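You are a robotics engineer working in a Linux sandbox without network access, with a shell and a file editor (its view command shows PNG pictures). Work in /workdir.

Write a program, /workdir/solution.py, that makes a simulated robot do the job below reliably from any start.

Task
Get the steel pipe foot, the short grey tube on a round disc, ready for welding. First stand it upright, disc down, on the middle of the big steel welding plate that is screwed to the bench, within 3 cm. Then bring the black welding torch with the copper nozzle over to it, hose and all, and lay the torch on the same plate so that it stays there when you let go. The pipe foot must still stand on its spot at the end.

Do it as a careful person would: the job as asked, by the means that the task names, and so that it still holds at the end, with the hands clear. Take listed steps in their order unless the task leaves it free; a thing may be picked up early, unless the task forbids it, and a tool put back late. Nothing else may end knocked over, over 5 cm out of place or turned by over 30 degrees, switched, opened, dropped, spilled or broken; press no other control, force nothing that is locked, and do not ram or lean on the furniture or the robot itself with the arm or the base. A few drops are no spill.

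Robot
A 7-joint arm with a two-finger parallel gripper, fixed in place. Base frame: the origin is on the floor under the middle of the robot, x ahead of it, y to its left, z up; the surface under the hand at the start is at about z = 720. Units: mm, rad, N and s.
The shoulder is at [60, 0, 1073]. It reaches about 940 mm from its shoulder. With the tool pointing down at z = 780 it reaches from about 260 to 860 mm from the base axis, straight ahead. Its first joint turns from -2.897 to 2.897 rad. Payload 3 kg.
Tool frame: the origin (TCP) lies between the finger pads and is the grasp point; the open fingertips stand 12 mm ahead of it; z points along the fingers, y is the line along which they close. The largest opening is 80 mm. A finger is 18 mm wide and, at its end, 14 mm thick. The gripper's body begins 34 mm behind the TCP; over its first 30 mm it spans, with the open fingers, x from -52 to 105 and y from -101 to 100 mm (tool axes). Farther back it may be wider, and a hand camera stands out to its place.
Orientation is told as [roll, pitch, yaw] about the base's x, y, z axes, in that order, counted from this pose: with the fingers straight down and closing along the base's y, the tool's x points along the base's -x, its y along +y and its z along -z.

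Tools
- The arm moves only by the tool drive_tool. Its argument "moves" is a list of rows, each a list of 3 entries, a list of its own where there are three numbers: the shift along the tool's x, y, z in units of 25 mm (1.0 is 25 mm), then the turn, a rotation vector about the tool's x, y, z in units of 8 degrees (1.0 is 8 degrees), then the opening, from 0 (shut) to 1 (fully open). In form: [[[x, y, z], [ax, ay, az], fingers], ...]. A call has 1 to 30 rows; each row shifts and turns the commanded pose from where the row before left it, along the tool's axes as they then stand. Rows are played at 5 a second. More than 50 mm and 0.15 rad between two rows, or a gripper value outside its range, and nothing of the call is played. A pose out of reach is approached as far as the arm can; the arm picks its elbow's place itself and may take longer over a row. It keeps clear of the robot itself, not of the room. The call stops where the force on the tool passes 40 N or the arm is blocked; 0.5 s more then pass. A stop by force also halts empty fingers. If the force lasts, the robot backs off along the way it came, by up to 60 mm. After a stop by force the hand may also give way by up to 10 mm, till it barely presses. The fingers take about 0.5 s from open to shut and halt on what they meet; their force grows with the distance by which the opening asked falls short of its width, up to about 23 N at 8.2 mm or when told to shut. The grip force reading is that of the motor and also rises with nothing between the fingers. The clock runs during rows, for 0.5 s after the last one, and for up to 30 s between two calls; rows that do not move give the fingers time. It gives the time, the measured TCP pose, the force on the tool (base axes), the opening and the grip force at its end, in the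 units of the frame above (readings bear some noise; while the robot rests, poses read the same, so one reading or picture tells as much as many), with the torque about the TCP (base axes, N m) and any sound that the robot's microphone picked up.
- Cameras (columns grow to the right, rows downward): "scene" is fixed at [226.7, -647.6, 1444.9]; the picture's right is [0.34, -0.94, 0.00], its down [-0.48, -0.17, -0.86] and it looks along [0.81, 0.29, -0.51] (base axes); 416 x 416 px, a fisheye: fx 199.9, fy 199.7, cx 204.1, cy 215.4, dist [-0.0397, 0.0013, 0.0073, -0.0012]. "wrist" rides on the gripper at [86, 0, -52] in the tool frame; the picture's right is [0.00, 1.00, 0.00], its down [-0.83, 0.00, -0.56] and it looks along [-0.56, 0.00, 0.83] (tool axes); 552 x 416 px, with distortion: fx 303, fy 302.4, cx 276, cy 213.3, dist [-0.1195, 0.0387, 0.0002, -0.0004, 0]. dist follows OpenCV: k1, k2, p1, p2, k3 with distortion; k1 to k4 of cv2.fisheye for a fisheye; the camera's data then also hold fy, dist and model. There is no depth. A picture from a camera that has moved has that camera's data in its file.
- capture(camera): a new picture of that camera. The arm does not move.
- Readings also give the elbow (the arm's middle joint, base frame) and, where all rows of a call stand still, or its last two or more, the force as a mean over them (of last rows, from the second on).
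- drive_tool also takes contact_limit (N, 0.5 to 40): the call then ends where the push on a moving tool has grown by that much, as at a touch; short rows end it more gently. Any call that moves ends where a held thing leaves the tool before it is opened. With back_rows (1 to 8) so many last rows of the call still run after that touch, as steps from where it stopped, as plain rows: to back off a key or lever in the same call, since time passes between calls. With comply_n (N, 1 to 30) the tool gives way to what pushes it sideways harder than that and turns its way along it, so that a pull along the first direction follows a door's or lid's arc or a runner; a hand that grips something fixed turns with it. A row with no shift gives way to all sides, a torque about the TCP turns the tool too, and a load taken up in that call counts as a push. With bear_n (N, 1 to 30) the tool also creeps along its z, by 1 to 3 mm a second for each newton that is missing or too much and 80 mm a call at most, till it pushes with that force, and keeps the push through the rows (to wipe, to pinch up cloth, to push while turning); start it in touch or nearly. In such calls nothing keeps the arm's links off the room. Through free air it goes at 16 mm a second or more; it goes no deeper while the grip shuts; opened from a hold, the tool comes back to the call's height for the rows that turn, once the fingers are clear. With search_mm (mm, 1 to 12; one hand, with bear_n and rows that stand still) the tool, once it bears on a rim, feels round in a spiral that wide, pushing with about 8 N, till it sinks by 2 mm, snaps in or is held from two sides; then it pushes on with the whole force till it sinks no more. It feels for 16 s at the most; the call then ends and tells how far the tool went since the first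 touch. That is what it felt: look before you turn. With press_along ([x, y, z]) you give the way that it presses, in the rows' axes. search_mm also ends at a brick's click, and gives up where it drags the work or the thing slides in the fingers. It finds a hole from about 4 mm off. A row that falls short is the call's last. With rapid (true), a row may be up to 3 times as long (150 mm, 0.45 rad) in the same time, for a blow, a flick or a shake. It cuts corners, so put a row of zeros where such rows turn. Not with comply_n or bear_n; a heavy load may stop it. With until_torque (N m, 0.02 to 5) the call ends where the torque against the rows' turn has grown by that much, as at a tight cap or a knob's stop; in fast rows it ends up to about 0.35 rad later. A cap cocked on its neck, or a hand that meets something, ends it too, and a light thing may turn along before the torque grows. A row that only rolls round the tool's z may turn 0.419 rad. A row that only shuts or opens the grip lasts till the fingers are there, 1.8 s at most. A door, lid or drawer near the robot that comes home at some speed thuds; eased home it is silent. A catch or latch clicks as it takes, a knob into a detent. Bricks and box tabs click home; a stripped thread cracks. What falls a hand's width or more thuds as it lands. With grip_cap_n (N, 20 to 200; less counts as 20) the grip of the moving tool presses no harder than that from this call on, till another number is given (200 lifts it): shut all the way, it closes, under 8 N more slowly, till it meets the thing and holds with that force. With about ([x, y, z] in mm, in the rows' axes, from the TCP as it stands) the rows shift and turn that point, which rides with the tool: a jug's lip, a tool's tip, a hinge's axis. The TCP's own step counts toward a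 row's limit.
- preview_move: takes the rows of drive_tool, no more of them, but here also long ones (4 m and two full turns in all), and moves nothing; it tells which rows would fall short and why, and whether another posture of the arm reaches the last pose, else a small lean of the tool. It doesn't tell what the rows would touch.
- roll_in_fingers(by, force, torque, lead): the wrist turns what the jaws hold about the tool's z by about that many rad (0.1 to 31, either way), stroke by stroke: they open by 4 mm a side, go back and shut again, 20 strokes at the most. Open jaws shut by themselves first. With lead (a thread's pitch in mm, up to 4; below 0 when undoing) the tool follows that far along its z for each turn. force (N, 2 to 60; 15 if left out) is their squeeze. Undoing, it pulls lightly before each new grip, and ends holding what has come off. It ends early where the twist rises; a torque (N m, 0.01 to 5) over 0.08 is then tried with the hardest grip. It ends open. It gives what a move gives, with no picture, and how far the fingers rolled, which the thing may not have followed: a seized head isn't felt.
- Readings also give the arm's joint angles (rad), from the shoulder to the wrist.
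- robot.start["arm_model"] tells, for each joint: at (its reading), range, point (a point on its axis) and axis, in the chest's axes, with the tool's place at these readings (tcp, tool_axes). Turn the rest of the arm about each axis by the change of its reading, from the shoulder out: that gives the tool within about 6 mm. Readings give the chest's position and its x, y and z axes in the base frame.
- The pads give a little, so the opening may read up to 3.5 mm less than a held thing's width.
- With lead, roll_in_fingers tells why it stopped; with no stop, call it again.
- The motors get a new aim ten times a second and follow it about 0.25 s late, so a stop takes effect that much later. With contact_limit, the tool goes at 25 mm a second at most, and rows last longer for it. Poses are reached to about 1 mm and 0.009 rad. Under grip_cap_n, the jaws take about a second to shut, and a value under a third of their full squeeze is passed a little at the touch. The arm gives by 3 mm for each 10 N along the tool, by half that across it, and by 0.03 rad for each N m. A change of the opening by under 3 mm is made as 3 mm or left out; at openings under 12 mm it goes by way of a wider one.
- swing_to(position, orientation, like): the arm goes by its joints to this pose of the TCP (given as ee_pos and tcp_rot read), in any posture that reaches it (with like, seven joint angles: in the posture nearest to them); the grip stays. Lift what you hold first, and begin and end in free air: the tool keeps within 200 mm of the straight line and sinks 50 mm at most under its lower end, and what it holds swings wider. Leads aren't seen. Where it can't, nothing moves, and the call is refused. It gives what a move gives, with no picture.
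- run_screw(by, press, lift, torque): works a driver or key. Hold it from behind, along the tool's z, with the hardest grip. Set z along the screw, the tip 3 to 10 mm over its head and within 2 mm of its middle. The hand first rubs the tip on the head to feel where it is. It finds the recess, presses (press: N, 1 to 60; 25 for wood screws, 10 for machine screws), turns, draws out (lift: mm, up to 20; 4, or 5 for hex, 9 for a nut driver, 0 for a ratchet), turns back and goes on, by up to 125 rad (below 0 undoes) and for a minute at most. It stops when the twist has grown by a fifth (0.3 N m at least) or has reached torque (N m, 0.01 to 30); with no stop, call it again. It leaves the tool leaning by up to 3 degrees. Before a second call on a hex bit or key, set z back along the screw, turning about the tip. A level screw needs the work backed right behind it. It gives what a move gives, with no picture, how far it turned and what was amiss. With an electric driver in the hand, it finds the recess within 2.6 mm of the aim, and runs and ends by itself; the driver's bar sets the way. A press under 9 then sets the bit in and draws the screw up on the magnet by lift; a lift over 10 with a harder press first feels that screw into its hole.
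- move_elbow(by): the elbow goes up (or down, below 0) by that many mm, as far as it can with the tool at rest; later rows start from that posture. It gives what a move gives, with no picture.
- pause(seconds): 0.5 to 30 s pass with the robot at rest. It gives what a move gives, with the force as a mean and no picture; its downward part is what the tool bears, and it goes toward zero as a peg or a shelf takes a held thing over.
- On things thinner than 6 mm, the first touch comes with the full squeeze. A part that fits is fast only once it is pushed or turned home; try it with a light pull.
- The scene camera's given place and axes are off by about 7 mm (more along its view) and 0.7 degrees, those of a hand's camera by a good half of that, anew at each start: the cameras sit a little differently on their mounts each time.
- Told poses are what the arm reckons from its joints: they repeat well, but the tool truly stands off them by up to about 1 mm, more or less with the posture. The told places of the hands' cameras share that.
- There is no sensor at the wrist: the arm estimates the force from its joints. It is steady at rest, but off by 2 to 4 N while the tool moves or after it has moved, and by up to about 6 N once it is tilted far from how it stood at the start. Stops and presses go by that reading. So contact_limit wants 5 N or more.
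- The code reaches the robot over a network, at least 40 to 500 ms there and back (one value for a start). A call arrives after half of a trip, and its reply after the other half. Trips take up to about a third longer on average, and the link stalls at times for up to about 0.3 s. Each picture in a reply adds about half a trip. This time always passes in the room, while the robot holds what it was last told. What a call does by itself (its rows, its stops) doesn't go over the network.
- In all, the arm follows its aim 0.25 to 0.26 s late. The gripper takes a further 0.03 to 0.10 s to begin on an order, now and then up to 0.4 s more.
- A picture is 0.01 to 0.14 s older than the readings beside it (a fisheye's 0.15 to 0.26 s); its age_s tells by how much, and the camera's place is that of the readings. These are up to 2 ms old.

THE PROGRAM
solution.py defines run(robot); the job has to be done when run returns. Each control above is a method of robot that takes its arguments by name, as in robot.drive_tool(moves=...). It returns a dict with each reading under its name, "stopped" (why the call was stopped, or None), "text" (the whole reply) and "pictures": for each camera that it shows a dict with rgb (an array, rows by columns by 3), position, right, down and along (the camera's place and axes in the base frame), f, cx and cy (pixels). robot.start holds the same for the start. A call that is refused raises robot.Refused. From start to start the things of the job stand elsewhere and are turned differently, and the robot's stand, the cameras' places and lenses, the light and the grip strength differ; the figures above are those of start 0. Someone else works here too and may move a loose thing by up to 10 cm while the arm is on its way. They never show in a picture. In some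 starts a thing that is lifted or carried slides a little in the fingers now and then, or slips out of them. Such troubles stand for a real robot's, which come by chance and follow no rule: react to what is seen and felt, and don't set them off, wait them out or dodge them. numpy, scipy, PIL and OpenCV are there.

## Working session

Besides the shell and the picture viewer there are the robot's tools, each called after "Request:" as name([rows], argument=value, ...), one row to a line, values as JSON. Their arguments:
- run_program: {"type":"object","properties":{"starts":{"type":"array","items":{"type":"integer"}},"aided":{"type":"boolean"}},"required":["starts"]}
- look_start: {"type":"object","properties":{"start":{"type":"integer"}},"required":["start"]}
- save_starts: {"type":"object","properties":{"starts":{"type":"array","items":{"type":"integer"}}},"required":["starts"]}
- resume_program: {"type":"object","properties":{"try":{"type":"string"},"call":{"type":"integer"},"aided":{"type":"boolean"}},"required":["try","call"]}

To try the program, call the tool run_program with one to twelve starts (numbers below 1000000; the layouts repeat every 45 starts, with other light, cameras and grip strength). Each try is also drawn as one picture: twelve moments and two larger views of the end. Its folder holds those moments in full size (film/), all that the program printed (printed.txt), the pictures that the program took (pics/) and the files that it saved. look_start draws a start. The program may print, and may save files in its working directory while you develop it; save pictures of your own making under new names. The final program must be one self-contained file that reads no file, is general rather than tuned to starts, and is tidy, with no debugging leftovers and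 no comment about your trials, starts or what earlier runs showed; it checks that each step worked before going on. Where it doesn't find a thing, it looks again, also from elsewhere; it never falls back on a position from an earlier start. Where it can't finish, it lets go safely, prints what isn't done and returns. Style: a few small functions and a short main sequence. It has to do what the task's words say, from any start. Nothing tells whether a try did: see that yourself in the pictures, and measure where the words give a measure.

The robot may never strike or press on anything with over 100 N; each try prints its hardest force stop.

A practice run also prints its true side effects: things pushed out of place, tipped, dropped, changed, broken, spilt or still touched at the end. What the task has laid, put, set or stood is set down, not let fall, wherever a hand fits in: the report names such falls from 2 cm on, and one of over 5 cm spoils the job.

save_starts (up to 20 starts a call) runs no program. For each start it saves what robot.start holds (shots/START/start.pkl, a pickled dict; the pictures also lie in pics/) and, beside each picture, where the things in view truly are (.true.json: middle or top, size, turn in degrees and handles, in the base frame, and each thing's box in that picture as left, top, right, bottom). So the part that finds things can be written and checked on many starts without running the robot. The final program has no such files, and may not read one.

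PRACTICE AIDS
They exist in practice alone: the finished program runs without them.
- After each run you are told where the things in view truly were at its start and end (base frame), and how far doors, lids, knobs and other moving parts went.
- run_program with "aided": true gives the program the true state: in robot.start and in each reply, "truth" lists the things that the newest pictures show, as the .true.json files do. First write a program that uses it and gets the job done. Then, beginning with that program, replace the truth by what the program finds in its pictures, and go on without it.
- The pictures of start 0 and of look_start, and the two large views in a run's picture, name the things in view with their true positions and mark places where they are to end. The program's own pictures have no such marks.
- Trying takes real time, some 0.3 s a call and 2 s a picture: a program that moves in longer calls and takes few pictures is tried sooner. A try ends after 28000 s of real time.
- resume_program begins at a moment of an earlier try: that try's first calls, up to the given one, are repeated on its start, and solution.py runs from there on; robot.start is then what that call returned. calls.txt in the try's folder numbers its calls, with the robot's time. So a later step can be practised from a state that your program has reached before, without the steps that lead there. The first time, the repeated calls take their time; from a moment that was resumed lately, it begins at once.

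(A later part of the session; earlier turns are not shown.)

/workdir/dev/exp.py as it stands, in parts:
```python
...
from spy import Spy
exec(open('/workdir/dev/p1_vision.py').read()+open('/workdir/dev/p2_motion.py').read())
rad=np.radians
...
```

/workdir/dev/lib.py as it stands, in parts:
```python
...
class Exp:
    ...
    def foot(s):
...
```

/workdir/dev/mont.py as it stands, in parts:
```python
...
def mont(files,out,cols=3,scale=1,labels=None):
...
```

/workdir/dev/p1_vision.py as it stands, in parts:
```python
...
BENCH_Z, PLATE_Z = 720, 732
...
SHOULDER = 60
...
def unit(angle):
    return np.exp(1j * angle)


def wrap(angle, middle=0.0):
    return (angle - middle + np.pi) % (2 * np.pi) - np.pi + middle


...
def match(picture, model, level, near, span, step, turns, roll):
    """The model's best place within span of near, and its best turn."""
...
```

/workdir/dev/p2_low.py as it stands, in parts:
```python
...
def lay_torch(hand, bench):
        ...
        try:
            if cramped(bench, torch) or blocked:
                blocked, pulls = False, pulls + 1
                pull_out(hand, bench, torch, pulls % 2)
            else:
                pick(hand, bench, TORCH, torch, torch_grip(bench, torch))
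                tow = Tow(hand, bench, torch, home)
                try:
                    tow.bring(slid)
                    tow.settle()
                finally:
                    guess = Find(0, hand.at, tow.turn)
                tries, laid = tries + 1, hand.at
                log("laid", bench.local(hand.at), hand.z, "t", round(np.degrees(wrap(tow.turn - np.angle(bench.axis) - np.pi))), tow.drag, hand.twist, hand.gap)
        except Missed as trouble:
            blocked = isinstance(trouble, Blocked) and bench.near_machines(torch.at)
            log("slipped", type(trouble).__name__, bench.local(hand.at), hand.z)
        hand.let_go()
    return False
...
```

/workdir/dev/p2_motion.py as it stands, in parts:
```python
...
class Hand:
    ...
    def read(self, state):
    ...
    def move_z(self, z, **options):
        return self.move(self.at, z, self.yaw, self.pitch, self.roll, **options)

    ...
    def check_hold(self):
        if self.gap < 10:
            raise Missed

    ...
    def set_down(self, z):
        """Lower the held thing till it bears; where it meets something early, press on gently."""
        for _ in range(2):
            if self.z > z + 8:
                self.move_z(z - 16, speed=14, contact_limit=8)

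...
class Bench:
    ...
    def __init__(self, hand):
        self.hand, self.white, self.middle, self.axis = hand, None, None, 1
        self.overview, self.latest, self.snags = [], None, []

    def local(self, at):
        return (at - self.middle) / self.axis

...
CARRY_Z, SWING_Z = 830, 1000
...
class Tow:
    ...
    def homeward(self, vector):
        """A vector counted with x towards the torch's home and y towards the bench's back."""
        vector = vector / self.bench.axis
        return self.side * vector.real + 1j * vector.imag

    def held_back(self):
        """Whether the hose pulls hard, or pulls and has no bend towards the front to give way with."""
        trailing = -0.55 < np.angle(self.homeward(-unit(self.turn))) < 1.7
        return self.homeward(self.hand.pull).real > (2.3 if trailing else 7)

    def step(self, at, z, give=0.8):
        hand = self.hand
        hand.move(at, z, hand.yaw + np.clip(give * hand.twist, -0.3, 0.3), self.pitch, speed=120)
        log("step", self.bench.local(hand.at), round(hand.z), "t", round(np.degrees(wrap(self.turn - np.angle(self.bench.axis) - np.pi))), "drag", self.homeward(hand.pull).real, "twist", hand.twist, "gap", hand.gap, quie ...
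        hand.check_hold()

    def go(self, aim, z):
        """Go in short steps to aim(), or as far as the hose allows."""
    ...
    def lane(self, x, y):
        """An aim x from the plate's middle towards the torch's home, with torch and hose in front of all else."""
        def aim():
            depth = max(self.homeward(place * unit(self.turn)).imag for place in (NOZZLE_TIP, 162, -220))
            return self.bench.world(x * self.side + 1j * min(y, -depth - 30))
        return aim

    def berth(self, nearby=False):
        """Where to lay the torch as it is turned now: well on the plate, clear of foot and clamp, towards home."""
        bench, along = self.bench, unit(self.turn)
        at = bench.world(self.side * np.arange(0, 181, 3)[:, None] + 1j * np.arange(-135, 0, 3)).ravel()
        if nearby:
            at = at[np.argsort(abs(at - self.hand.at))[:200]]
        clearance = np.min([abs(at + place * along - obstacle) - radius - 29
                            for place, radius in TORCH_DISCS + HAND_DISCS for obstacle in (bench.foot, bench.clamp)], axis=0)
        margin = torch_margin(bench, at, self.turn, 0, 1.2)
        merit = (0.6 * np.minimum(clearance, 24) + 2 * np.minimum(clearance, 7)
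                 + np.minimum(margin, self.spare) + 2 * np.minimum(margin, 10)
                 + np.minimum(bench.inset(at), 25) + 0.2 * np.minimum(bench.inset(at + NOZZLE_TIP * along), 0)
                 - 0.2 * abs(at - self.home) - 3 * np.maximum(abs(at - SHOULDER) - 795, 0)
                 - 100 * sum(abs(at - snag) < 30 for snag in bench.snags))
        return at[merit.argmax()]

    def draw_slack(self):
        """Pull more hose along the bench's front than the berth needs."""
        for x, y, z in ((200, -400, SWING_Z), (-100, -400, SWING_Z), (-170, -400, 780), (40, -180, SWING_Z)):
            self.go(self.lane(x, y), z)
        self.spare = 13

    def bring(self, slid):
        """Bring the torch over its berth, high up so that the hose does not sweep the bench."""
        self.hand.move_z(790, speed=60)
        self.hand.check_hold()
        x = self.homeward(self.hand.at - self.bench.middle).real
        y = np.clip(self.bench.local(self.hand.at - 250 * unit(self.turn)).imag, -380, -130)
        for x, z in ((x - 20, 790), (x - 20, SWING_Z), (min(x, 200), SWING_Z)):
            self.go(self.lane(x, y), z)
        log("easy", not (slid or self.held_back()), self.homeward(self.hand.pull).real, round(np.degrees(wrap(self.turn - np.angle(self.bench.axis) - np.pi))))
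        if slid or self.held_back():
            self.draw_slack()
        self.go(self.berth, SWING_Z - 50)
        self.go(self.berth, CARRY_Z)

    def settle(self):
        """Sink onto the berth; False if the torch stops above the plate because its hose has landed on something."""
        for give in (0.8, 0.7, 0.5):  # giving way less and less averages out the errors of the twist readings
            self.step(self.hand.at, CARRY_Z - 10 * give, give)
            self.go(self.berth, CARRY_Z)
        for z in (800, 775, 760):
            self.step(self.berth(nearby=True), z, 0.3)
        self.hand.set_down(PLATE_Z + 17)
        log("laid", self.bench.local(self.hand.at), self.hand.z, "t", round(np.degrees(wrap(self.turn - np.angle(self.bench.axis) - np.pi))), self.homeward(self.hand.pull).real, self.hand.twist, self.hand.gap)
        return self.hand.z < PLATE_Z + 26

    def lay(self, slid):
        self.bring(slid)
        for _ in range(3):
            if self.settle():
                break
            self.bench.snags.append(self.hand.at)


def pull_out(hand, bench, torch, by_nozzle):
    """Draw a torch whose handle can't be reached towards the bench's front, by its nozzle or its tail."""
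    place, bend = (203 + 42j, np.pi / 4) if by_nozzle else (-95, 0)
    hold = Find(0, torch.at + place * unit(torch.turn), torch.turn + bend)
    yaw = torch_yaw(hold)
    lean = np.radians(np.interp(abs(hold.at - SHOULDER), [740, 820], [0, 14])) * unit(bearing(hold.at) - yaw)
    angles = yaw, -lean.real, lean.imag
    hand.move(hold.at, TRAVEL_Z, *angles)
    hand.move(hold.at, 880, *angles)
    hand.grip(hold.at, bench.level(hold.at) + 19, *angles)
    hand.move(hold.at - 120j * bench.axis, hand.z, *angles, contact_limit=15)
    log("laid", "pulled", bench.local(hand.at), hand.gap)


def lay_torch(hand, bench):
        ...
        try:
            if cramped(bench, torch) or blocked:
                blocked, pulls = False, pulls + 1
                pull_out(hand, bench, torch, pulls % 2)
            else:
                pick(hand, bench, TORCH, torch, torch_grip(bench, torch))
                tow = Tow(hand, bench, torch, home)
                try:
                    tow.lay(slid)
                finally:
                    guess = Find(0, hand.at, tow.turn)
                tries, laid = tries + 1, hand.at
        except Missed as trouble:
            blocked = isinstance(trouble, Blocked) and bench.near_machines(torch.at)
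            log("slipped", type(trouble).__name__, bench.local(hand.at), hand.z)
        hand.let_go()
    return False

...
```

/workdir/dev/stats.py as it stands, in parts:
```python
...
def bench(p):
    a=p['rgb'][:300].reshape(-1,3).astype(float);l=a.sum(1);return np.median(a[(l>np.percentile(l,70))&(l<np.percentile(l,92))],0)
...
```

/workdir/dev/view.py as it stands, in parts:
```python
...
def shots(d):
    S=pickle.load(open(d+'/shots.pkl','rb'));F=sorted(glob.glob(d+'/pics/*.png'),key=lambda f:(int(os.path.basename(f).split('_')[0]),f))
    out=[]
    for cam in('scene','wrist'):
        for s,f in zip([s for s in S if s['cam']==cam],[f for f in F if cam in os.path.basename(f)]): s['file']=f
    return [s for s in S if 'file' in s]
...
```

```bash
cd /workdir/dev; python3 - <<'E'
s=open('p2_motion.py').read()
s=s.replace("""
                 - 0.2 * abs(at - self.home) - 3 * np.maximum(abs(at - SHOULDER) - 795, 0)
                 - 100 * sum(abs(at - snag) < 30 for snag in bench.snags))""","""
                 - 0.2 * abs(at - self.home) - 3 * np.maximum(abs(at - SHOULDER) - 795, 0))""")
s=s.replace("self.overview, self.latest, self.snags = [], None, []","self.overview, self.latest = [], None")
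a=s.index("    def held_back(self):");b=s.index("    def step(self")
s=s[:a]+'''    def hose_leaves(self, low, high):
        """Whether the hose leaves the torch between these angles, counted from homeward towards the bench's back."""
        return low < np.angle(self.homeward(-unit(self.turn))) < high

    def held_back(self):
        """Whether the hose pulls hard, or pulls and has no bend to give way with."""
        return self.homeward(self.hand.pull).real > (2.3 if self.hose_leaves(-0.55, 1.7) else 7)

    def crossing_height(self):
        """High, to lift the hose over what lies on the bench; but low where it could land on a machine."""
        return CARRY_Z if self.hose_leaves(0, 1.3) else SWING_Z - 30

'''+s[b:]
a=s.index("    def draw_slack(self):");b=s.index("def pull_out(")
s=s[:a]+'''    def draw_slack(self):
        """Pull more hose along the bench's front than the berth needs."""
        for x, z in ((200, SWING_Z), (-100, SWING_Z), (-170, 780)):
            self.go(self.lane(x, -400), z)
        self.go(self.lane(40, -180), self.crossing_height())
        self.spare = 13

    def bring(self, slid):
        """Bring the torch over its berth, in line with its hose, so that the hose does not sweep the bench."""
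        self.hand.move_z(790, speed=60)
        self.hand.check_hold()
        x = self.homeward(self.hand.at - self.bench.middle).real
        y = np.clip(self.bench.local(self.hand.at - 250 * unit(self.turn)).imag, -380, -130)
        for x, z in ((x - 20, 790), (x - 20, SWING_Z), (min(x, 200), SWING_Z)):
            self.go(self.lane(x, y), z)
        log("easy", not (slid or self.held_back()), self.homeward(self.hand.pull).real, round(np.degrees(wrap(self.turn - np.angle(self.bench.axis) - np.pi))))
        if slid or self.held_back():
            self.draw_slack()
        self.go(self.berth, self.crossing_height())
        self.go(self.berth, CARRY_Z)

    def settle(self):
        """Sink onto the berth. Giving way less and less averages out the errors of the twist readings."""
        hand = self.hand
        for give in (0.8, 0.7, 0.5):
            self.step(hand.at, CARRY_Z - 10 * give, give)
            self.go(self.berth, CARRY_Z)
        for z in (800, 775, 760):
            self.step(self.berth(nearby=True), z, 0.3)
        hand.set_down(PLATE_Z + 17)
        for _ in range(3):
            log("laid", self.bench.local(self.hand.at), self.hand.z, "t", round(np.degrees(wrap(self.turn - np.angle(self.bench.axis) - np.pi))), self.homeward(self.hand.pull).real, self.hand.twist, self.hand.gap)
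            if hand.z < PLATE_Z + 26 or not self.hose_leaves(0, 1.75):
                break
            self.step(hand.at + (7 * self.side - 9j) * self.bench.axis, hand.z + 10, 0)  # ease the hose off the clamp
            hand.set_down(PLATE_Z + 17)


'''+s[b:]
s=s.replace("""                    tow.lay(slid)
""","""                    tow.bring(slid)
                    tow.settle()
""")
open('p2_motion.py','w').write(s)
E
./build
```

```text
(no output)
```

Request:
run_program(starts=[152,17,41,8,11], aided=true)

```text
start 152: the program ran to its end; ended at 181 s after 116 calls; force stops 0; side effects: none; picture: runs/043_start152/film.png
truly, at the start (base frame, mm): steel pipe foot middle [268.0, 302.0, 747.0], turned 34.0 degrees; welding plate top [466.0, 594.0, 732.0], turned -45.0 degrees; welding torch middle [647.0, 237.0, 735.0], turned 112.0 degrees
truly, at the end (base frame, mm): steel pipe foot middle [471.0, 593.0, 759.0], turned 34.0 degrees; welding plate top [466.0, 594.0, 732.0], turned -45.0 degrees; welding torch middle [500.0, 404.0, 745.0], turned 32.0 degrees
truly, parts that move: torch trigger slides from 0 (shut) to 5 (open) mm: -0 at the start, -0 to -0 on the way, -0 at the end; bench grinder start button slides from 0 (shut) to 5 (open) mm: -0 at the start, -0 to -0 on the way, -0 at the end; drive wheel turns from 0 (shut) to 360 (open) degrees: 0 at the start, 0 to 0 on the way, 0 at the end; bench grinder stop button slides from 0 (shut) to 5 (open) mm: -0 at the start, -0 to -0 on the way, -0 at the end

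start 17: the program ran to its end; ended at 336 s after 203 calls; force stops 0; side effects: none; picture: runs/043_start17/film.png
truly, at the start (base frame, mm): steel pipe foot middle [268.0, 302.0, 747.0], turned 34.0 degrees; welding plate top [467.0, 594.0, 732.0], turned -45.0 degrees; welding torch middle [647.0, 236.0, 735.0], turned 112.0 degrees; torch trigger middle [631.0, 252.0, 736.0], slid to -0.0 (shut 0.0, open 5.0); earth magnet middle [654.0, 546.0, 755.0], turned -70.0 degrees; drive wheel middle [824.0, 378.0, 850.0], turned to 0.0 degrees (shut 0.0, open 360.0)
truly, at the end (base frame, mm): steel pipe foot middle [479.0, 591.0, 759.0], turned 34.0 degrees; welding plate top [467.0, 594.0, 732.0], turned -45.0 degrees; welding torch middle [489.0, 401.0, 745.0], turned 33.0 degrees
truly, parts that move: torch trigger slides from 0 (shut) to 5 (open) mm: -0 at the start, -0 to -0 on the way, -0 at the end; drive wheel turns from 0 (shut) to 360 (open) degrees: 0 at the start, 0 to 0 on the way, 0 at the end; bench grinder start button slides from 0 (shut) to 5 (open) mm: -0 at the start, -0 to -0 on the way, -0 at the end; bench grinder stop button slides from 0 (shut) to 5 (open) mm: -0 at the start, -0 to -0 on the way, -0 at the end

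start 41: the program ran to its end; ended at 222 s after 136 calls; force stops 0; side effects: none; picture: runs/043_start41/film.png
truly, at the start (base frame, mm): steel pipe foot middle [414.0, 361.0, 747.0], turned -136.0 degrees; welding plate top [537.0, 665.0, 732.0], turned -45.0 degrees; welding torch middle [715.0, 261.0, 735.0], turned -2.0 degrees
truly, at the end (base frame, mm): steel pipe foot middle [545.0, 666.0, 759.0], turned -126.0 degrees; welding plate top [537.0, 665.0, 732.0], turned -45.0 degrees; welding torch middle [566.0, 512.0, 747.0], turned -16.0 degrees
truly, parts that move: torch trigger slides from 0 (shut) to 5 (open) mm: -0 at the start, -0 to -0 on the way, -0 at the end; drive wheel turns from 0 (shut) to 360 (open) degrees: 0 at the start, 0 to 0 on the way, 0 at the end; welder power switch turns from 0 (shut) to 90 (open) degrees: 90 at the start, 90 to 90 on the way, 90 at the end; bench grinder start button slides from 0 (shut) to 5 (open) mm: -0 at the start, -0 to -0 on the way, -0 at the end; bench grinder stop button slides from 0 (shut) to 5 (open) mm: -0 at the start, -0 to -0 on the way, -0 at the end; current dial turns from -60 (shut) to 60 (open) degrees: 0 at the start, 0 to 0 on the way, 0 at the end

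start 8: the program ran to its end; ended at 156 s after 100 calls; force stops 0; side effects: none; picture: runs/043_start8/film.png
truly, at the start (base frame, mm): steel pipe foot middle [487.0, 304.0, 747.0], turned -25.0 degrees; welding plate top [466.0, 594.0, 732.0], turned -45.0 degrees; welding torch middle [774.0, 28.0, 735.0], turned 61.0 degrees; torch trigger middle [776.0, 50.0, 735.0], slid to -0.0 (shut 0.0, open 5.0)
truly, at the end (base frame, mm): steel pipe foot middle [480.0, 591.0, 759.0], turned 2.0 degrees; welding plate top [466.0, 594.0, 732.0], turned -45.0 degrees; welding torch middle [517.0, 441.0, 747.0], turned 5.0 degrees
truly, parts that move: torch trigger slides from 0 (shut) to 5 (open) mm: -0 at the start, -0 to -0 on the way, -0 at the end; drive wheel turns from 0 (shut) to 360 (open) degrees: 0 at the start, 0 to 0 on the way, 0 at the end; bench grinder stop button slides from 0 (shut) to 5 (open) mm: -0 at the start, -0 to -0 on the way, -0 at the end; bench grinder start button slides from 0 (shut) to 5 (open) mm: -0 at the start, -0 to -0 on the way, -0 at the end; welder power switch turns from 0 (shut) to 90 (open) degrees: 90 at the start, 90 to 90 on the way, 90 at the end; spool lid turns from 0 (shut) to 100 (open) degrees: -0 at the start, -0 to -0 on the way, -0 at the end; upper bench drawer slides from 0 (shut) to 360 (open) mm: 0 at the start, 0 to 0 on the way, 0 at the end

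start 11: the program ran to its end; ended at 151 s after 97 calls; force stops 0; side effects: none; picture: runs/043_start11/film.png
truly, at the start (base frame, mm): steel pipe foot middle [410.0, 359.0, 747.0], turned -168.0 degrees; welding plate top [537.0, 594.0, 732.0], turned -45.0 degrees; welding torch middle [714.0, 58.0, 735.0], turned -168.0 degrees
truly, at the end (base frame, mm): steel pipe foot middle [556.0, 591.0, 759.0], turned -156.0 degrees; welding plate top [537.0, 594.0, 732.0], turned -45.0 degrees; welding torch middle [580.0, 508.0, 745.0], turned -133.0 degrees
truly, parts that move: torch trigger slides from 0 (shut) to 5 (open) mm: -0 at the start, -0 to -0 on the way, -0 at the end; drive wheel turns from 0 (shut) to 360 (open) degrees: 0 at the start, 0 to 0 on the way, 0 at the end; bench grinder start button slides from 0 (shut) to 5 (open) mm: -0 at the start, -0 to -0 on the way, -0 at the end; bench grinder stop button slides from 0 (shut) to 5 (open) mm: -0 at the start, -0 to -0 on the way, -0 at the end
```

```bash
cd /workdir/dev; N=24 ./res 152 17 41 8 11
```

```text
== 152: [grip (289,-132) z722 t157 tilt2];easy True 0.95 107;laid (138,-29) 752 t 74 -0.32 0.23 33.8;margin -7.7 [grip (149,-34) z739 t78 tilt13 centre (162,-114)];easy True 1.7 70;laid (99,-4) 761 t 68 3.3 -0.05 35.0;laid (104,-14) 760 t 68 1.8 0.15 34.9;laid (111,-23) 758 t 68 2.3 0.29 34.3;margin 5.6;END [grip (136,-40) z740 t77 tilt12 centre (148,-120)];rag (-2,-1) a4; el1128
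== 17: [grip (288,-133) z722 t157 tilt2];easy True 1.7 103;laid (140,-34) 758 t 70 2.1 0.07 33.8;margin -19.9 [grip (158,-32) z749 t80 tilt16 centre (174,-112)];easy False 2.3 70;laid (117,-35) 752 t 83 3.5 -0.03 33.8;margin -77 [grip (190,-46) z736 t101 tilt9 centre (233,-115)];easy False 1.7 87;laid (105,-32) 760 t 74 1.4 0.00 33.8;laid (112,-41) 758 t 74 0.95 0.12 33.8;laid (118,-51) 748 t 74 1.7 0.21 33.8;margin -8.0 [grip (129,-51) z740 t78 tilt12 centre (142,-131)];END [grip (129,-51) z740 t78 tilt12 centre (142,-131)];rag (174,140) a0; el1190
== 41: [grip (438,-97) z721 t43 tilt1];easy False 13.0 39;laid (159,-36) 759 t 29 2.5 -0.10 33.9;laid (166,-45) 759 t 29 1.8 0.03 33.9;laid (173,-53) 757 t 29 2.5 -0.10 33.9;margin -6.3 [grip (180,-52) t32 centre (132,-117)];easy True 2.2 25;laid (154,-42) 750 t 26 2.9 -0.11 33.9;margin 4.4;END [grip (171,-35) t29 centre (119,-98)];rag (-1,2) a4; el1108
== 8: [grip (559,-128) z721 t106 tilt1];easy False 5.2 79;laid (152,-6) 753 t 50 2.9 0.03 34.0;margin 10.5;END [grip (162,-5) z734 t50 tilt3 centre (134,-82)];rag (-18,10) a-5; el1161
== 11: [grip (477,-344) z720 t-123];easy True 2.1 -82;laid (102,-123) 750 t -87 -0.28 -0.24 33.9;margin 37.4;END [grip (112,-115) z734 t-88 tilt9 centre (81,-40)];rag (15,6) a4; el1167
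```

```bash
cd /workdir/dev; grep -h "RESULT glance foot" ../runs/0{3[0-9],4[0-3]}_*/log.txt | python3 -c "
import sys,re,numpy as np
A=[];B=[]
for l in sys.stdin:
    m=re.search(r's(\d\.\d+) err\((-?\d+),(-?\d+)',l)
    if m: (A if np.hypot(int(m[2]),int(m[3]))<20 else B).append(float(m[1]))
print(len(A),np.percentile(A,[0,1,2,5,50]),sorted(A)[:12]);print(len(B),sorted(B)[-14:])"; grep -h "RESULT glance torch" ../runs/0{3[0-9],4[0-3]}_*/log.txt | python3 -c "
import sys,re,numpy as np
A=[];B=[]
for l in sys.stdin:
    m=re.search(r's(\d\.\d+) err\((-?\d+),(-?\d+)',l)
    if m: (A if np.hypot(int(m[2]),int(m[3]))<25 else B).append(float(m[1]))
print(len(A),np.percentile(A,[0,1,2,5,50]));print(len(B),sorted(B)[-14:])"
```

```text
397 [1.54   1.71   1.8092 2.046  2.51  ] [1.54, 1.65, 1.67, 1.71, 1.71, 1.77, 1.79, 1.8, 1.81, 1.83, 1.83, 1.87]
54 [1.86, 1.87, 1.87, 1.9, 1.92, 1.93, 1.93, 1.95, 1.95, 1.98, 1.98, 1.99, 1.99, 2.01]
459 [0.98   1.5358 1.6448 1.74   2.63  ]
8 [0.8, 0.82, 1.06, 1.08, 1.28, 1.48, 1.5, 1.71]
```

```bash
cd /workdir/runs; grep -H "RESULT glance foot" 0{3[0-9],4[0-3]}_*/log.txt | python3 -c "
import sys,re,numpy as np,collections
D=collections.defaultdict(list)
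for l in sys.stdin:
    m=re.search(r's(\d\.\d+) err\((-?\d+),(-?\d+)',l)
    if m:
        ok=np.hypot(int(m[2]),int(m[3]))<20;s=float(m[1])
        if ok and s<2.15 or not ok and s>1.5: D[l.split('/')[0]].append(f'{s}'+('' if ok else 'x'))
for k,v in D.items(): print(k,*v[:14])"
```

```text
030_start11 1.54 1.54x 1.63x 1.81x 1.87x 1.98x 1.81x 1.9x 1.86x 1.81x 1.68x 1.68x 1.65x 1.65x
030_start17 2.07
030_start42 1.87 2.05 2.08 1.71 2.08
031_start11 1.58x 1.87x 1.62x 1.53x
031_start23 2.13
031_start24 2.13
031_start26 2.1
033_start17 1.71
033_start32 2.11
034_start33 1.83 2.13
034_start35 2.14
034_start39 1.95 2.1 1.65 2.08
036_start137 1.77
036_start30 2.03 1.98
036_start35 2.07
039_start145 2.13
040_start8 2.12
041_start127 2.11 1.93
041_start30 2.12
041_start35 2.11
041_start39 2.06
041_start8 2.11
042_start21 1.61x
042_start24 2.01
042_start27 2.02 2.09
042_start42 1.8 1.81 1.79 2.05 2.0
042_start49 2.03
043_start11 1.83
043_start17 2.07
043_start8 1.67 2.11
```

```bash
cd /workdir/runs; python3 - <<'E'
import glob,re,numpy as np
H=[];P=[]
for f in sorted(glob.glob('03*/log.txt')+glob.glob('04*/log.txt')):
    z=0
    for l in open(f):
        m=re.match(r'\d+s .*?\[(-?\d+), (-?\d+), (-?\d+)\]',l)
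        if m: z=int(m[3])
        m=re.search(r'glance foot.*s(\d\.\d+) err\((-?\d+),(-?\d+)',l)
        if m and np.hypot(int(m[2]),int(m[3]))<20: (P if z<840 else H).append((float(m[1]),f[:11],z))
print(len(H),sorted(H)[:10]);print(len(P),sorted(P)[:8])
E
```

```text
293 [(1.54, '030_start11', 902), (1.83, '034_start33', 903), (1.95, '034_start39', 902), (2.0, '042_start42', 903), (2.02, '042_start27', 902), (2.03, '036_start30', 901), (2.05, '030_start42', 902), (2.05, '042_start42', 902), (2.06, '041_start39', 901), (2.07, '036_start35', 902)]
104 [(1.65, '034_start39', 818), (1.67, '043_start8/', 806), (1.71, '030_start42', 824), (1.71, '033_start17', 806), (1.77, '036_start13', 806), (1.79, '042_start42', 805), (1.8, '042_start42', 806), (1.81, '042_start42', 806)]
```

```bash
cd /workdir/runs; grep -n "glance foot\|slipped" 042_start21/log.txt | head -8; grep -B2 -A3 "s1.61" 042_start21/log.txt | cut -c1-170; cd ../dev; python3 - <<'E'
from view import *
ims=[];L=[]
for d,k in (('042_start21',None),('034_start33',None),('034_start39',None)):
    S=[x for x in shots('/workdir/runs/'+d) if x['cam']=='wrist']
    T=[l for l in open(f'/workdir/runs/{d}/log.txt') if 'RESULT glance' in l]
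    off=5
    for i,l in enumerate(T):
        if 'foot' in l and ('s1.61' in l or 's1.83' in l or 's1.95' in l): ims.append(S[i+off]['file']);L.append(d[9:]+l[18:].strip())
mont(ims,'t1.png',3,.7,L)
E
```

```text
10:RESULT glance foot s3.13 err(-3,-1)
13:RESULT glance foot 0 s1.61 err(-24,-39)
19:RESULT glance foot s2.84 err(-4,-2)
23:RESULT glance foot s3.03 err(-3,-2)
26:RESULT glance foot 0 s2.52 err(-4,-4)
35:RESULT glance foot s2.45 err(-3,-1)
175:RESULT glance foot s2.39 err(-2,-1)
16s  drive_tool [276, 216, 902] [0, -11, 45] F [0.5, -0.2, -0.2] M [0.07, -0.1, -0.04] g 80.1 q 0.0,-0.8,1.1,3.0,1.2,0.7,-0.8 SHORT el 1327   | T [802, 229, 741] -30.0 3 
21s  drive_tool [293, 234, 806] [0, -18, 45] F [0.5, -1.4, -0.1] M [0.53, 0.0, 0.14] g 80.1 q -0.7,-0.6,1.9,2.8,2.1,0.4,-1.5  el 1325   | T [802, 229, 741] -30.0 3 F [299
RESULT glance foot 0 s1.61 err(-24,-39)
22s  drive_tool [293, 234, 806] [0, -18, 45] F [0.7, -1.5, -0.2] M [0.54, 0.02, 0.14] g 80.1 q -0.7,-0.6,1.9,2.8,2.1,0.4,-1.5  el 1325   | T [802, 229, 741] -30.0 3 F [29
24s  drive_tool [293, 234, 880] [0, -18, 45] F [0.4, -0.9, -0.3] M [0.22, 0.11, -0.12] g 80.1 q -0.0,-0.4,1.2,3.0,1.5,0.3,-1.0  el 1374   | T [802, 229, 741] -30.0 3 F [2
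25s  drive_tool [293, 234, 980] [0, -18, 45] F [0.5, -0.1, -0.1] M [0.11, 0.15, -0.1] g 80.1 q 0.1,-0.9,0.9,3.0,1.0,0.8,-0.7  el 1303   | T [802, 229, 741] -30.0 3 F [299
```

View /workdir/dev/t1.png

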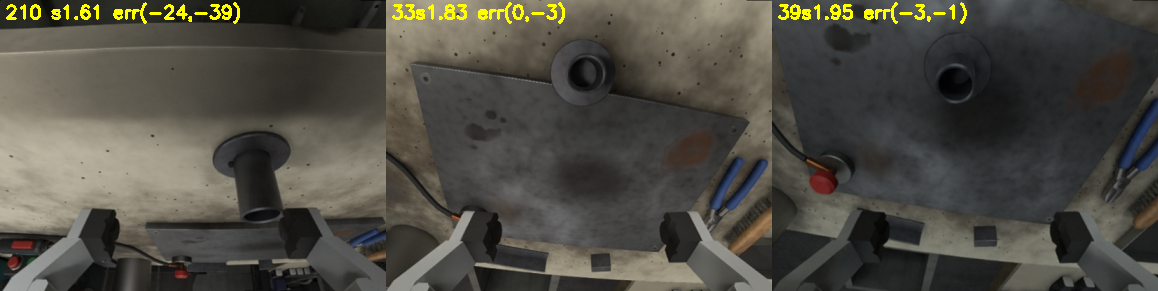

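Request:
run_program(starts=[180,181,183,185,186,187,189,190,191,192,193,194], aided=true)

```text
start 180: the program ran to its end; ended at 169 s after 106 calls; force stops 1, the hardest at 40 N; side effects: none; picture: runs/044_start180/film.png
truly, at the start (base frame, mm): steel pipe foot middle [412.0, 350.0, 747.0], turned -67.0 degrees; welding plate top [502.0, 629.0, 732.0], turned -45.0 degrees; welding torch middle [796.0, 179.0, 735.0], turned 145.0 degrees; earth magnet middle [689.0, 581.0, 755.0], turned -70.0 degrees; torch trigger middle [774.0, 184.0, 735.0], slid to -0.0 (shut 0.0, open 5.0); drive wheel middle [859.0, 414.0, 850.0], turned to 0.0 degrees (shut 0.0, open 360.0)
truly, at the end (base frame, mm): steel pipe foot middle [509.0, 628.0, 759.0], turned -50.0 degrees; welding plate top [502.0, 629.0, 732.0], turned -45.0 degrees; welding torch middle [528.0, 545.0, 747.0], turned -146.0 degrees
truly, parts that move: torch trigger slides from 0 (shut) to 5 (open) mm: -0 at the start, -0 to -0 on the way, -0 at the end; drive wheel turns from 0 (shut) to 360 (open) degrees: 0 at the start, 0 to 0 on the way, 0 at the end; current dial turns from -60 (shut) to 60 (open) degrees: 0 at the start, 0 to 0 on the way, 0 at the end; bench grinder start button slides from 0 (shut) to 5 (open) mm: -0 at the start, -0 to -0 on the way, -0 at the end; bench grinder stop button slides from 0 (shut) to 5 (open) mm: -0 at the start, -0 to -0 on the way, -0 at the end

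start 181: the program ran to its end; ended at 165 s after 105 calls; force stops 0; side effects: none; picture: runs/044_start181/film.png
truly, at the start (base frame, mm): steel pipe foot middle [475.0, -86.0, 747.0], turned 86.0 degrees; welding plate top [750.0, 90.0, 732.0], turned -90.0 degrees; welding torch middle [458.0, -373.0, 735.0], turned -7.0 degrees; torch trigger middle [479.0, -367.0, 735.0], slid to -0.0 (shut 0.0, open 5.0)
truly, at the end (base frame, mm): steel pipe foot middle [751.0, 81.0, 759.0], turned 109.0 degrees; welding plate top [750.0, 90.0, 732.0], turned -90.0 degrees; welding torch middle [663.0, -49.0, 747.0], turned -48.0 degrees
truly, parts that move: torch trigger slides from 0 (shut) to 5 (open) mm: -0 at the start, -0 to -0 on the way, -0 at the end; bench grinder start button slides from 0 (shut) to 5 (open) mm: -0 at the start, -0 to -0 on the way, -0 at the end; drive wheel turns from 0 (shut) to 360 (open) degrees: 0 at the start, 0 to 0 on the way, 0 at the end; welder power switch turns from 0 (shut) to 90 (open) degrees: 90 at the start, 90 to 90 on the way, 90 at the end; bench grinder stop button slides from 0 (shut) to 5 (open) mm: -0 at the start, -0 to -0 on the way, -0 at the end

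start 183: the program ran to its end; ended at 143 s after 84 calls; force stops 0; side effects: none; picture: runs/044_start183/film.png
truly, at the start (base frame, mm): steel pipe foot middle [382.0, 307.0, 747.0], turned -110.0 degrees; welding plate top [502.0, 629.0, 732.0], turned -45.0 degrees; welding torch middle [737.0, 286.0, 735.0], turned 136.0 degrees; torch trigger middle [716.0, 294.0, 735.0], slid to -0.0 (shut 0.0, open 5.0)
truly, at the end (base frame, mm): steel pipe foot middle [505.0, 634.0, 759.0], turned -102.0 degrees; welding plate top [502.0, 629.0, 732.0], turned -45.0 degrees; welding torch middle [535.0, 483.0, 746.0], turned 65.0 degrees
truly, parts that move: torch trigger slides from 0 (shut) to 5 (open) mm: -0 at the start, -0 to -0 on the way, -0 at the end; drive wheel turns from 0 (shut) to 360 (open) degrees: 0 at the start, 0 to 0 on the way, 0 at the end; bench grinder start button slides from 0 (shut) to 5 (open) mm: -0 at the start, -0 to -0 on the way, -0 at the end; bench grinder stop button slides from 0 (shut) to 5 (open) mm: -0 at the start, -0 to -0 on the way, -0 at the end

start 185: the program ran to its end; ended at 175 s after 118 calls; force stops 0; side effects: none; picture: runs/044_start185/film.png
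truly, at the start (base frame, mm): steel pipe foot middle [327.0, 266.0, 747.0], turned -102.0 degrees; welding plate top [466.0, 665.0, 732.0], turned -45.0 degrees; welding torch middle [585.0, 259.0, 735.0], turned -41.0 degrees
truly, at the end (base frame, mm): steel pipe foot middle [474.0, 663.0, 759.0], turned -88.0 degrees; welding plate top [466.0, 665.0, 732.0], turned -45.0 degrees; welding torch middle [451.0, 522.0, 747.0], turned -59.0 degrees
truly, parts that move: torch trigger slides from 0 (shut) to 5 (open) mm: -0 at the start, -0 to -0 on the way, -0 at the end; bench grinder start button slides from 0 (shut) to 5 (open) mm: -0 at the start, -0 to -0 on the way, -0 at the end; bench grinder stop button slides from 0 (shut) to 5 (open) mm: -0 at the start, -0 to -0 on the way, -0 at the end; drive wheel turns from 0 (shut) to 360 (open) degrees: 0 at the start, 0 to 0 on the way, 0 at the end; welder power switch turns from 0 (shut) to 90 (open) degrees: 90 at the start, 90 to 90 on the way, 90 at the end; current dial turns from -60 (shut) to 60 (open) degrees: 0 at the start, 0 to 0 on the way, 0 at the end; bench scale tare button slides from 0 (shut) to 2 (open) mm: -0 at the start, -0 to -0 on the way, -0 at the end

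start 186: the program ran to its end; ended at 170 s after 90 calls; force stops 0; side effects: none; picture: runs/044_start186/film.png
truly, at the start (base frame, mm): steel pipe foot middle [216.0, 413.0, 747.0], turned -35.0 degrees; welding plate top [467.0, 665.0, 732.0], turned -45.0 degrees; welding torch middle [576.0, 283.0, 735.0], turned 18.0 degrees; torch trigger middle [593.0, 298.0, 735.0], slid to -0.0 (shut 0.0, open 5.0)
truly, at the end (base frame, mm): steel pipe foot middle [484.0, 663.0, 759.0], turned -45.0 degrees; welding plate top [467.0, 665.0, 732.0], turned -45.0 degrees; welding torch middle [509.0, 503.0, 747.0], turned -3.0 degrees
truly, parts that move: torch trigger slides from 0 (shut) to 5 (open) mm: -0 at the start, -0 to -0 on the way, -0 at the end; drive wheel turns from 0 (shut) to 360 (open) degrees: 0 at the start, 0 to 0 on the way, 0 at the end; bench grinder start button slides from 0 (shut) to 5 (open) mm: -0 at the start, -0 to -0 on the way, -0 at the end; bench grinder stop button slides from 0 (shut) to 5 (open) mm: -0 at the start, -0 to -0 on the way, -0 at the end

start 187: the program ran to its end; ended at 174 s after 103 calls; force stops 0; side effects: none; picture: runs/044_start187/film.png
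truly, at the start (base frame, mm): steel pipe foot middle [408.0, 295.0, 747.0], turned -123.0 degrees; welding plate top [502.0, 630.0, 732.0], turned -45.0 degrees; welding torch middle [635.0, 288.0, 735.0], turned -48.0 degrees
truly, at the end (base frame, mm): steel pipe foot middle [510.0, 631.0, 759.0], turned -120.0 degrees; welding plate top [502.0, 630.0, 732.0], turned -45.0 degrees; welding torch middle [489.0, 487.0, 747.0], turned -56.0 degrees
truly, parts that move: torch trigger slides from 0 (shut) to 5 (open) mm: -0 at the start, -0 to -0 on the way, -0 at the end; drive wheel turns from 0 (shut) to 360 (open) degrees: 0 at the start, 0 to 0 on the way, 0 at the end; bench grinder start button slides from 0 (shut) to 5 (open) mm: -0 at the start, -0 to -0 on the way, -0 at the end; bench grinder stop button slides from 0 (shut) to 5 (open) mm: -0 at the start, -0 to -0 on the way, -0 at the end; welder power switch turns from 0 (shut) to 90 (open) degrees: 90 at the start, 90 to 90 on the way, 90 at the end; bench scale tare button slides from 0 (shut) to 2 (open) mm: -0 at the start, -0 to -0 on the way, -0 at the end

start 189: the program ran to its end; ended at 116 s after 71 calls; force stops 0; side effects: none; picture: runs/044_start189/film.png
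truly, at the start (base frame, mm): steel pipe foot middle [464.0, 402.0, 747.0], turned -133.0 degrees; welding plate top [466.0, 665.0, 732.0], turned -45.0 degrees; welding torch middle [732.0, 242.0, 735.0], turned 136.0 degrees; torch trigger middle [712.0, 250.0, 735.0], slid to -0.0 (shut 0.0, open 5.0)
truly, at the end (base frame, mm): steel pipe foot middle [481.0, 662.0, 759.0], turned -121.0 degrees; welding plate top [466.0, 665.0, 732.0], turned -45.0 degrees; welding torch middle [506.0, 495.0, 747.0], turned 56.0 degrees
truly, parts that move: torch trigger slides from 0 (shut) to 5 (open) mm: -0 at the start, -0 to -0 on the way, -0 at the end; drive wheel turns from 0 (shut) to 360 (open) degrees: 0 at the start, 0 to 0 on the way, 0 at the end; bench grinder start button slides from 0 (shut) to 5 (open) mm: -0 at the start, -0 to -0 on the way, -0 at the end; bench grinder stop button slides from 0 (shut) to 5 (open) mm: -0 at the start, -0 to -0 on the way, -0 at the end

start 190: the program ran to its end; ended at 134 s after 72 calls; force stops 0; side effects: none; picture: runs/044_start190/film.png
truly, at the start (base frame, mm): steel pipe foot middle [499.0, 357.0, 747.0], turned 125.0 degrees; welding plate top [502.0, 630.0, 732.0], turned -45.0 degrees; welding torch middle [724.0, 140.0, 735.0], turned 93.0 degrees
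truly, at the end (base frame, mm): steel pipe foot middle [514.0, 629.0, 759.0], turned 141.0 degrees; welding plate top [502.0, 630.0, 732.0], turned -45.0 degrees; welding torch middle [561.0, 493.0, 772.0], turned 166.0 degrees
truly, parts that move: drive wheel turns from 0 (shut) to 360 (open) degrees: 0 at the start, 0 to 0 on the way, 0 at the end; torch trigger slides from 0 (shut) to 5 (open) mm: -0 at the start, -0 to -0 on the way, -0 at the end; bench grinder stop button slides from 0 (shut) to 5 (open) mm: -0 at the start, -0 to -0 on the way, -0 at the end; bench grinder start button slides from 0 (shut) to 5 (open) mm: -0 at the start, -0 to -0 on the way, -0 at the end

start 191: the program ran to its end; ended at 150 s after 97 calls; force stops 0; side effects: none; picture: runs/044_start191/film.png
truly, at the start (base frame, mm): steel pipe foot middle [410.0, 359.0, 747.0], turned -168.0 degrees; welding plate top [537.0, 594.0, 732.0], turned -45.0 degrees; welding torch middle [714.0, 58.0, 735.0], turned -168.0 degrees; torch trigger middle [695.0, 45.0, 735.0], slid to -0.0 (shut 0.0, open 5.0)
truly, at the end (base frame, mm): steel pipe foot middle [544.0, 593.0, 759.0], turned 157.0 degrees; welding plate top [537.0, 594.0, 732.0], turned -45.0 degrees; welding torch middle [579.0, 494.0, 745.0], turned -129.0 degrees
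truly, parts that move: torch trigger slides from 0 (shut) to 5 (open) mm: -0 at the start, -0 to -0 on the way, -0 at the end; drive wheel turns from 0 (shut) to 360 (open) degrees: 0 at the start, 0 to 0 on the way, 0 at the end; welder power switch turns from 0 (shut) to 90 (open) degrees: 90 at the start, 90 to 90 on the way, 90 at the end; bench grinder start button slides from 0 (shut) to 5 (open) mm: -0 at the start, -0 to -0 on the way, -0 at the end; bench grinder stop button slides from 0 (shut) to 5 (open) mm: -0 at the start, -0 to -0 on the way, -0 at the end

start 192: the program ran to its end; ended at 138 s after 84 calls; force stops 0; side effects: none; picture: runs/044_start192/film.png
truly, at the start (base frame, mm): steel pipe foot middle [272.0, 262.0, 747.0], turned 154.0 degrees; welding plate top [502.0, 559.0, 732.0], turned -45.0 degrees; welding torch middle [563.0, 147.0, 735.0], turned 18.0 degrees; torch trigger middle [579.0, 161.0, 735.0], slid to -0.0 (shut 0.0, open 5.0)
truly, at the end (base frame, mm): steel pipe foot middle [510.0, 555.0, 759.0], turned 154.0 degrees; welding plate top [502.0, 559.0, 732.0], turned -45.0 degrees; welding torch middle [535.0, 408.0, 747.0], turned -6.0 degrees
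truly, parts that move: torch trigger slides from 0 (shut) to 5 (open) mm: -0 at the start, -0 to -0 on the way, -0 at the end; drive wheel turns from 0 (shut) to 360 (open) degrees: 0 at the start, 0 to 0 on the way, 0 at the end; bench grinder start button slides from 0 (shut) to 5 (open) mm: -0 at the start, -0 to -0 on the way, -0 at the end; bench grinder stop button slides from 0 (shut) to 5 (open) mm: -0 at the start, -0 to -0 on the way, -0 at the end

start 193: the program ran to its end; ended at 162 s after 110 calls; force stops 1, the hardest at 40 N; side effects: none; picture: runs/044_start193/film.png
truly, at the start (base frame, mm): steel pipe foot middle [332.0, 333.0, 747.0], turned -171.0 degrees; welding plate top [502.0, 700.0, 732.0], turned -45.0 degrees; welding torch middle [825.0, 268.0, 735.0], turned 146.0 degrees
truly, at the end (base frame, mm): steel pipe foot middle [474.0, 627.0, 759.0], turned -170.0 degrees; welding plate top [502.0, 700.0, 732.0], turned -45.0 degrees; welding torch middle [825.0, 268.0, 735.0], turned 146.0 degrees
truly, parts that move: drive wheel turns from 0 (shut) to 360 (open) degrees: 0 at the start, 0 to 0 on the way, 0 at the end
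Not done: the pipe foot is not on the plate's middle, and the torch was not brought.

start 194: the program ran to its end; ended at 150 s after 102 calls; force stops 0; side effects: none; picture: runs/044_start194/film.png
truly, at the start (base frame, mm): steel pipe foot middle [331.0, 500.0, 747.0], turned -22.0 degrees; welding plate top [502.0, 630.0, 732.0], turned -45.0 degrees; welding torch middle [598.0, 101.0, 735.0], turned 38.0 degrees; torch trigger middle [609.0, 121.0, 735.0], slid to -0.0 (shut 0.0, open 5.0); drive wheel middle [859.0, 414.0, 850.0], turned to 0.0 degrees (shut 0.0, open 360.0)
truly, at the end (base frame, mm): steel pipe foot middle [501.0, 633.0, 759.0], turned -31.0 degrees; welding plate top [502.0, 630.0, 732.0], turned -45.0 degrees; welding torch middle [532.0, 490.0, 746.0], turned -5.0 degrees
truly, parts that move: torch trigger slides from 0 (shut) to 5 (open) mm: -0 at the start, -0 to -0 on the way, -0 at the end; drive wheel turns from 0 (shut) to 360 (open) degrees: 0 at the start, 0 to 0 on the way, 0 at the end; bench scale tare button slides from 0 (shut) to 2 (open) mm: -0 at the start, -0 to -0 on the way, -0 at the end; bench grinder start button slides from 0 (shut) to 5 (open) mm: -0 at the start, -0 to -0 on the way, -0 at the end; bench grinder stop button slides from 0 (shut) to 5 (open) mm: -0 at the start, -0 to -0 on the way, -0 at the end
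```

```bash
cd /workdir/dev; N=16 ./res 180 181 183 185 186 187 189 190 191 192 193 194
```

```text
== 180: [grip (446,-162) z720 t-170];slipped Missed (445,-157) 790 [grip (438,-159) z720 t-160 centre (500,-105)];[grip (438,-159) z720 t-160];easy True 0.64 -138;laid (80,-123) 749 t -98 0.64 0.00 33.8;margin 26.0;END [grip (83,-132) t-101 centre (68,-51)];rag (-20,3) a0; el1175
== 181: [grip (432,-223) z720 t83];easy False 6.3 54;laid (156,-18) 752 t 42 1.5 0.02 33.9;margin 9.5;END [grip (166,-24) t42 tilt1 centre (129,-97)];rag (-10,-8) a5; el1159
== 183: [grip (323,-117) z720 t-179];easy True 0.35 168;laid (67,-26) 754 t 118 2.1 -0.06 33.9;margin 26.4;END [grip (63,-28) t110 tilt5 centre (117,-90)];rag (-3,-0) a4; el1151
== 185: [grip (436,-178) z720 t4];easy False 4.0 15;laid (163,-110) 750 t -14 2.7 0.10 34.0;margin 10.0;END [grip (161,-111) t-14 centre (81,-122)];rag (-10,5) a7; el1162
== 186: [grip (344,-122) z720 t63];easy False 6.2 52;laid (156,-26) 750 t 42 0.78 -0.03 34.0;margin 7.9;END [grip (171,-22) t42 centre (134,-95)];rag (1,-6) a4; el1161
== 187: [grip (403,-132) z720 t-3];easy False 5.7 15;laid (162,-105) 750 t -11 1.7 -0.03 34.0;margin 13.3;END [grip (162,-106) t-11 centre (82,-120)];rag (-35,3) a4; el1170
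== 189: [grip (401,-152) z720 t-179];easy True 0.71 151;laid (82,-36) 750 t 104 1.3 -0.20 34.0;margin 12.8;END [grip (94,-33) t101 centre (138,-102)];rag (12,-2) a4; el1146
== 190: [grip (430,-171) z720 t133];easy True 2.4 160;laid (66,-122) 749 t -145 1.4 -0.02 34.0;margin 22.1;END [grip (76,-125) z739 t-149 tilt36 centre (129,-65)];rag (-42,7) a-2; el1169
== 191: [grip (477,-344) z720 t-123];easy True -0.92 -80;laid (126,-122) 748 t -82 -0.64 -0.14 34.0;margin 25.1;END [grip (128,-124) z734 t-84 tilt9 centre (90,-51)];rag (2,-2) a3; el1179
== 192: [grip (332,-178) z720 t63];easy False 14.0 18;laid (158,-25) 751 t 42 2.1 -0.11 34.0;margin 10.1;END [grip (161,-23) t39 centre (120,-93)];rag (8,-1) a3; el1129
== 193: END [grip (454,-130) z720 t-169 centre (524,-87) foot (22,-81)];rag (2,2) a5; el1153
== 194: [grip (412,-236) z720 t83];easy False 3.6 52;laid (156,-11) 749 t 43 -0.86 -0.24 33.8;margin 7.9;END [grip (150,-16) t40 tilt3 centre (110,-88)];rag (-8,5) a4; el1157
```

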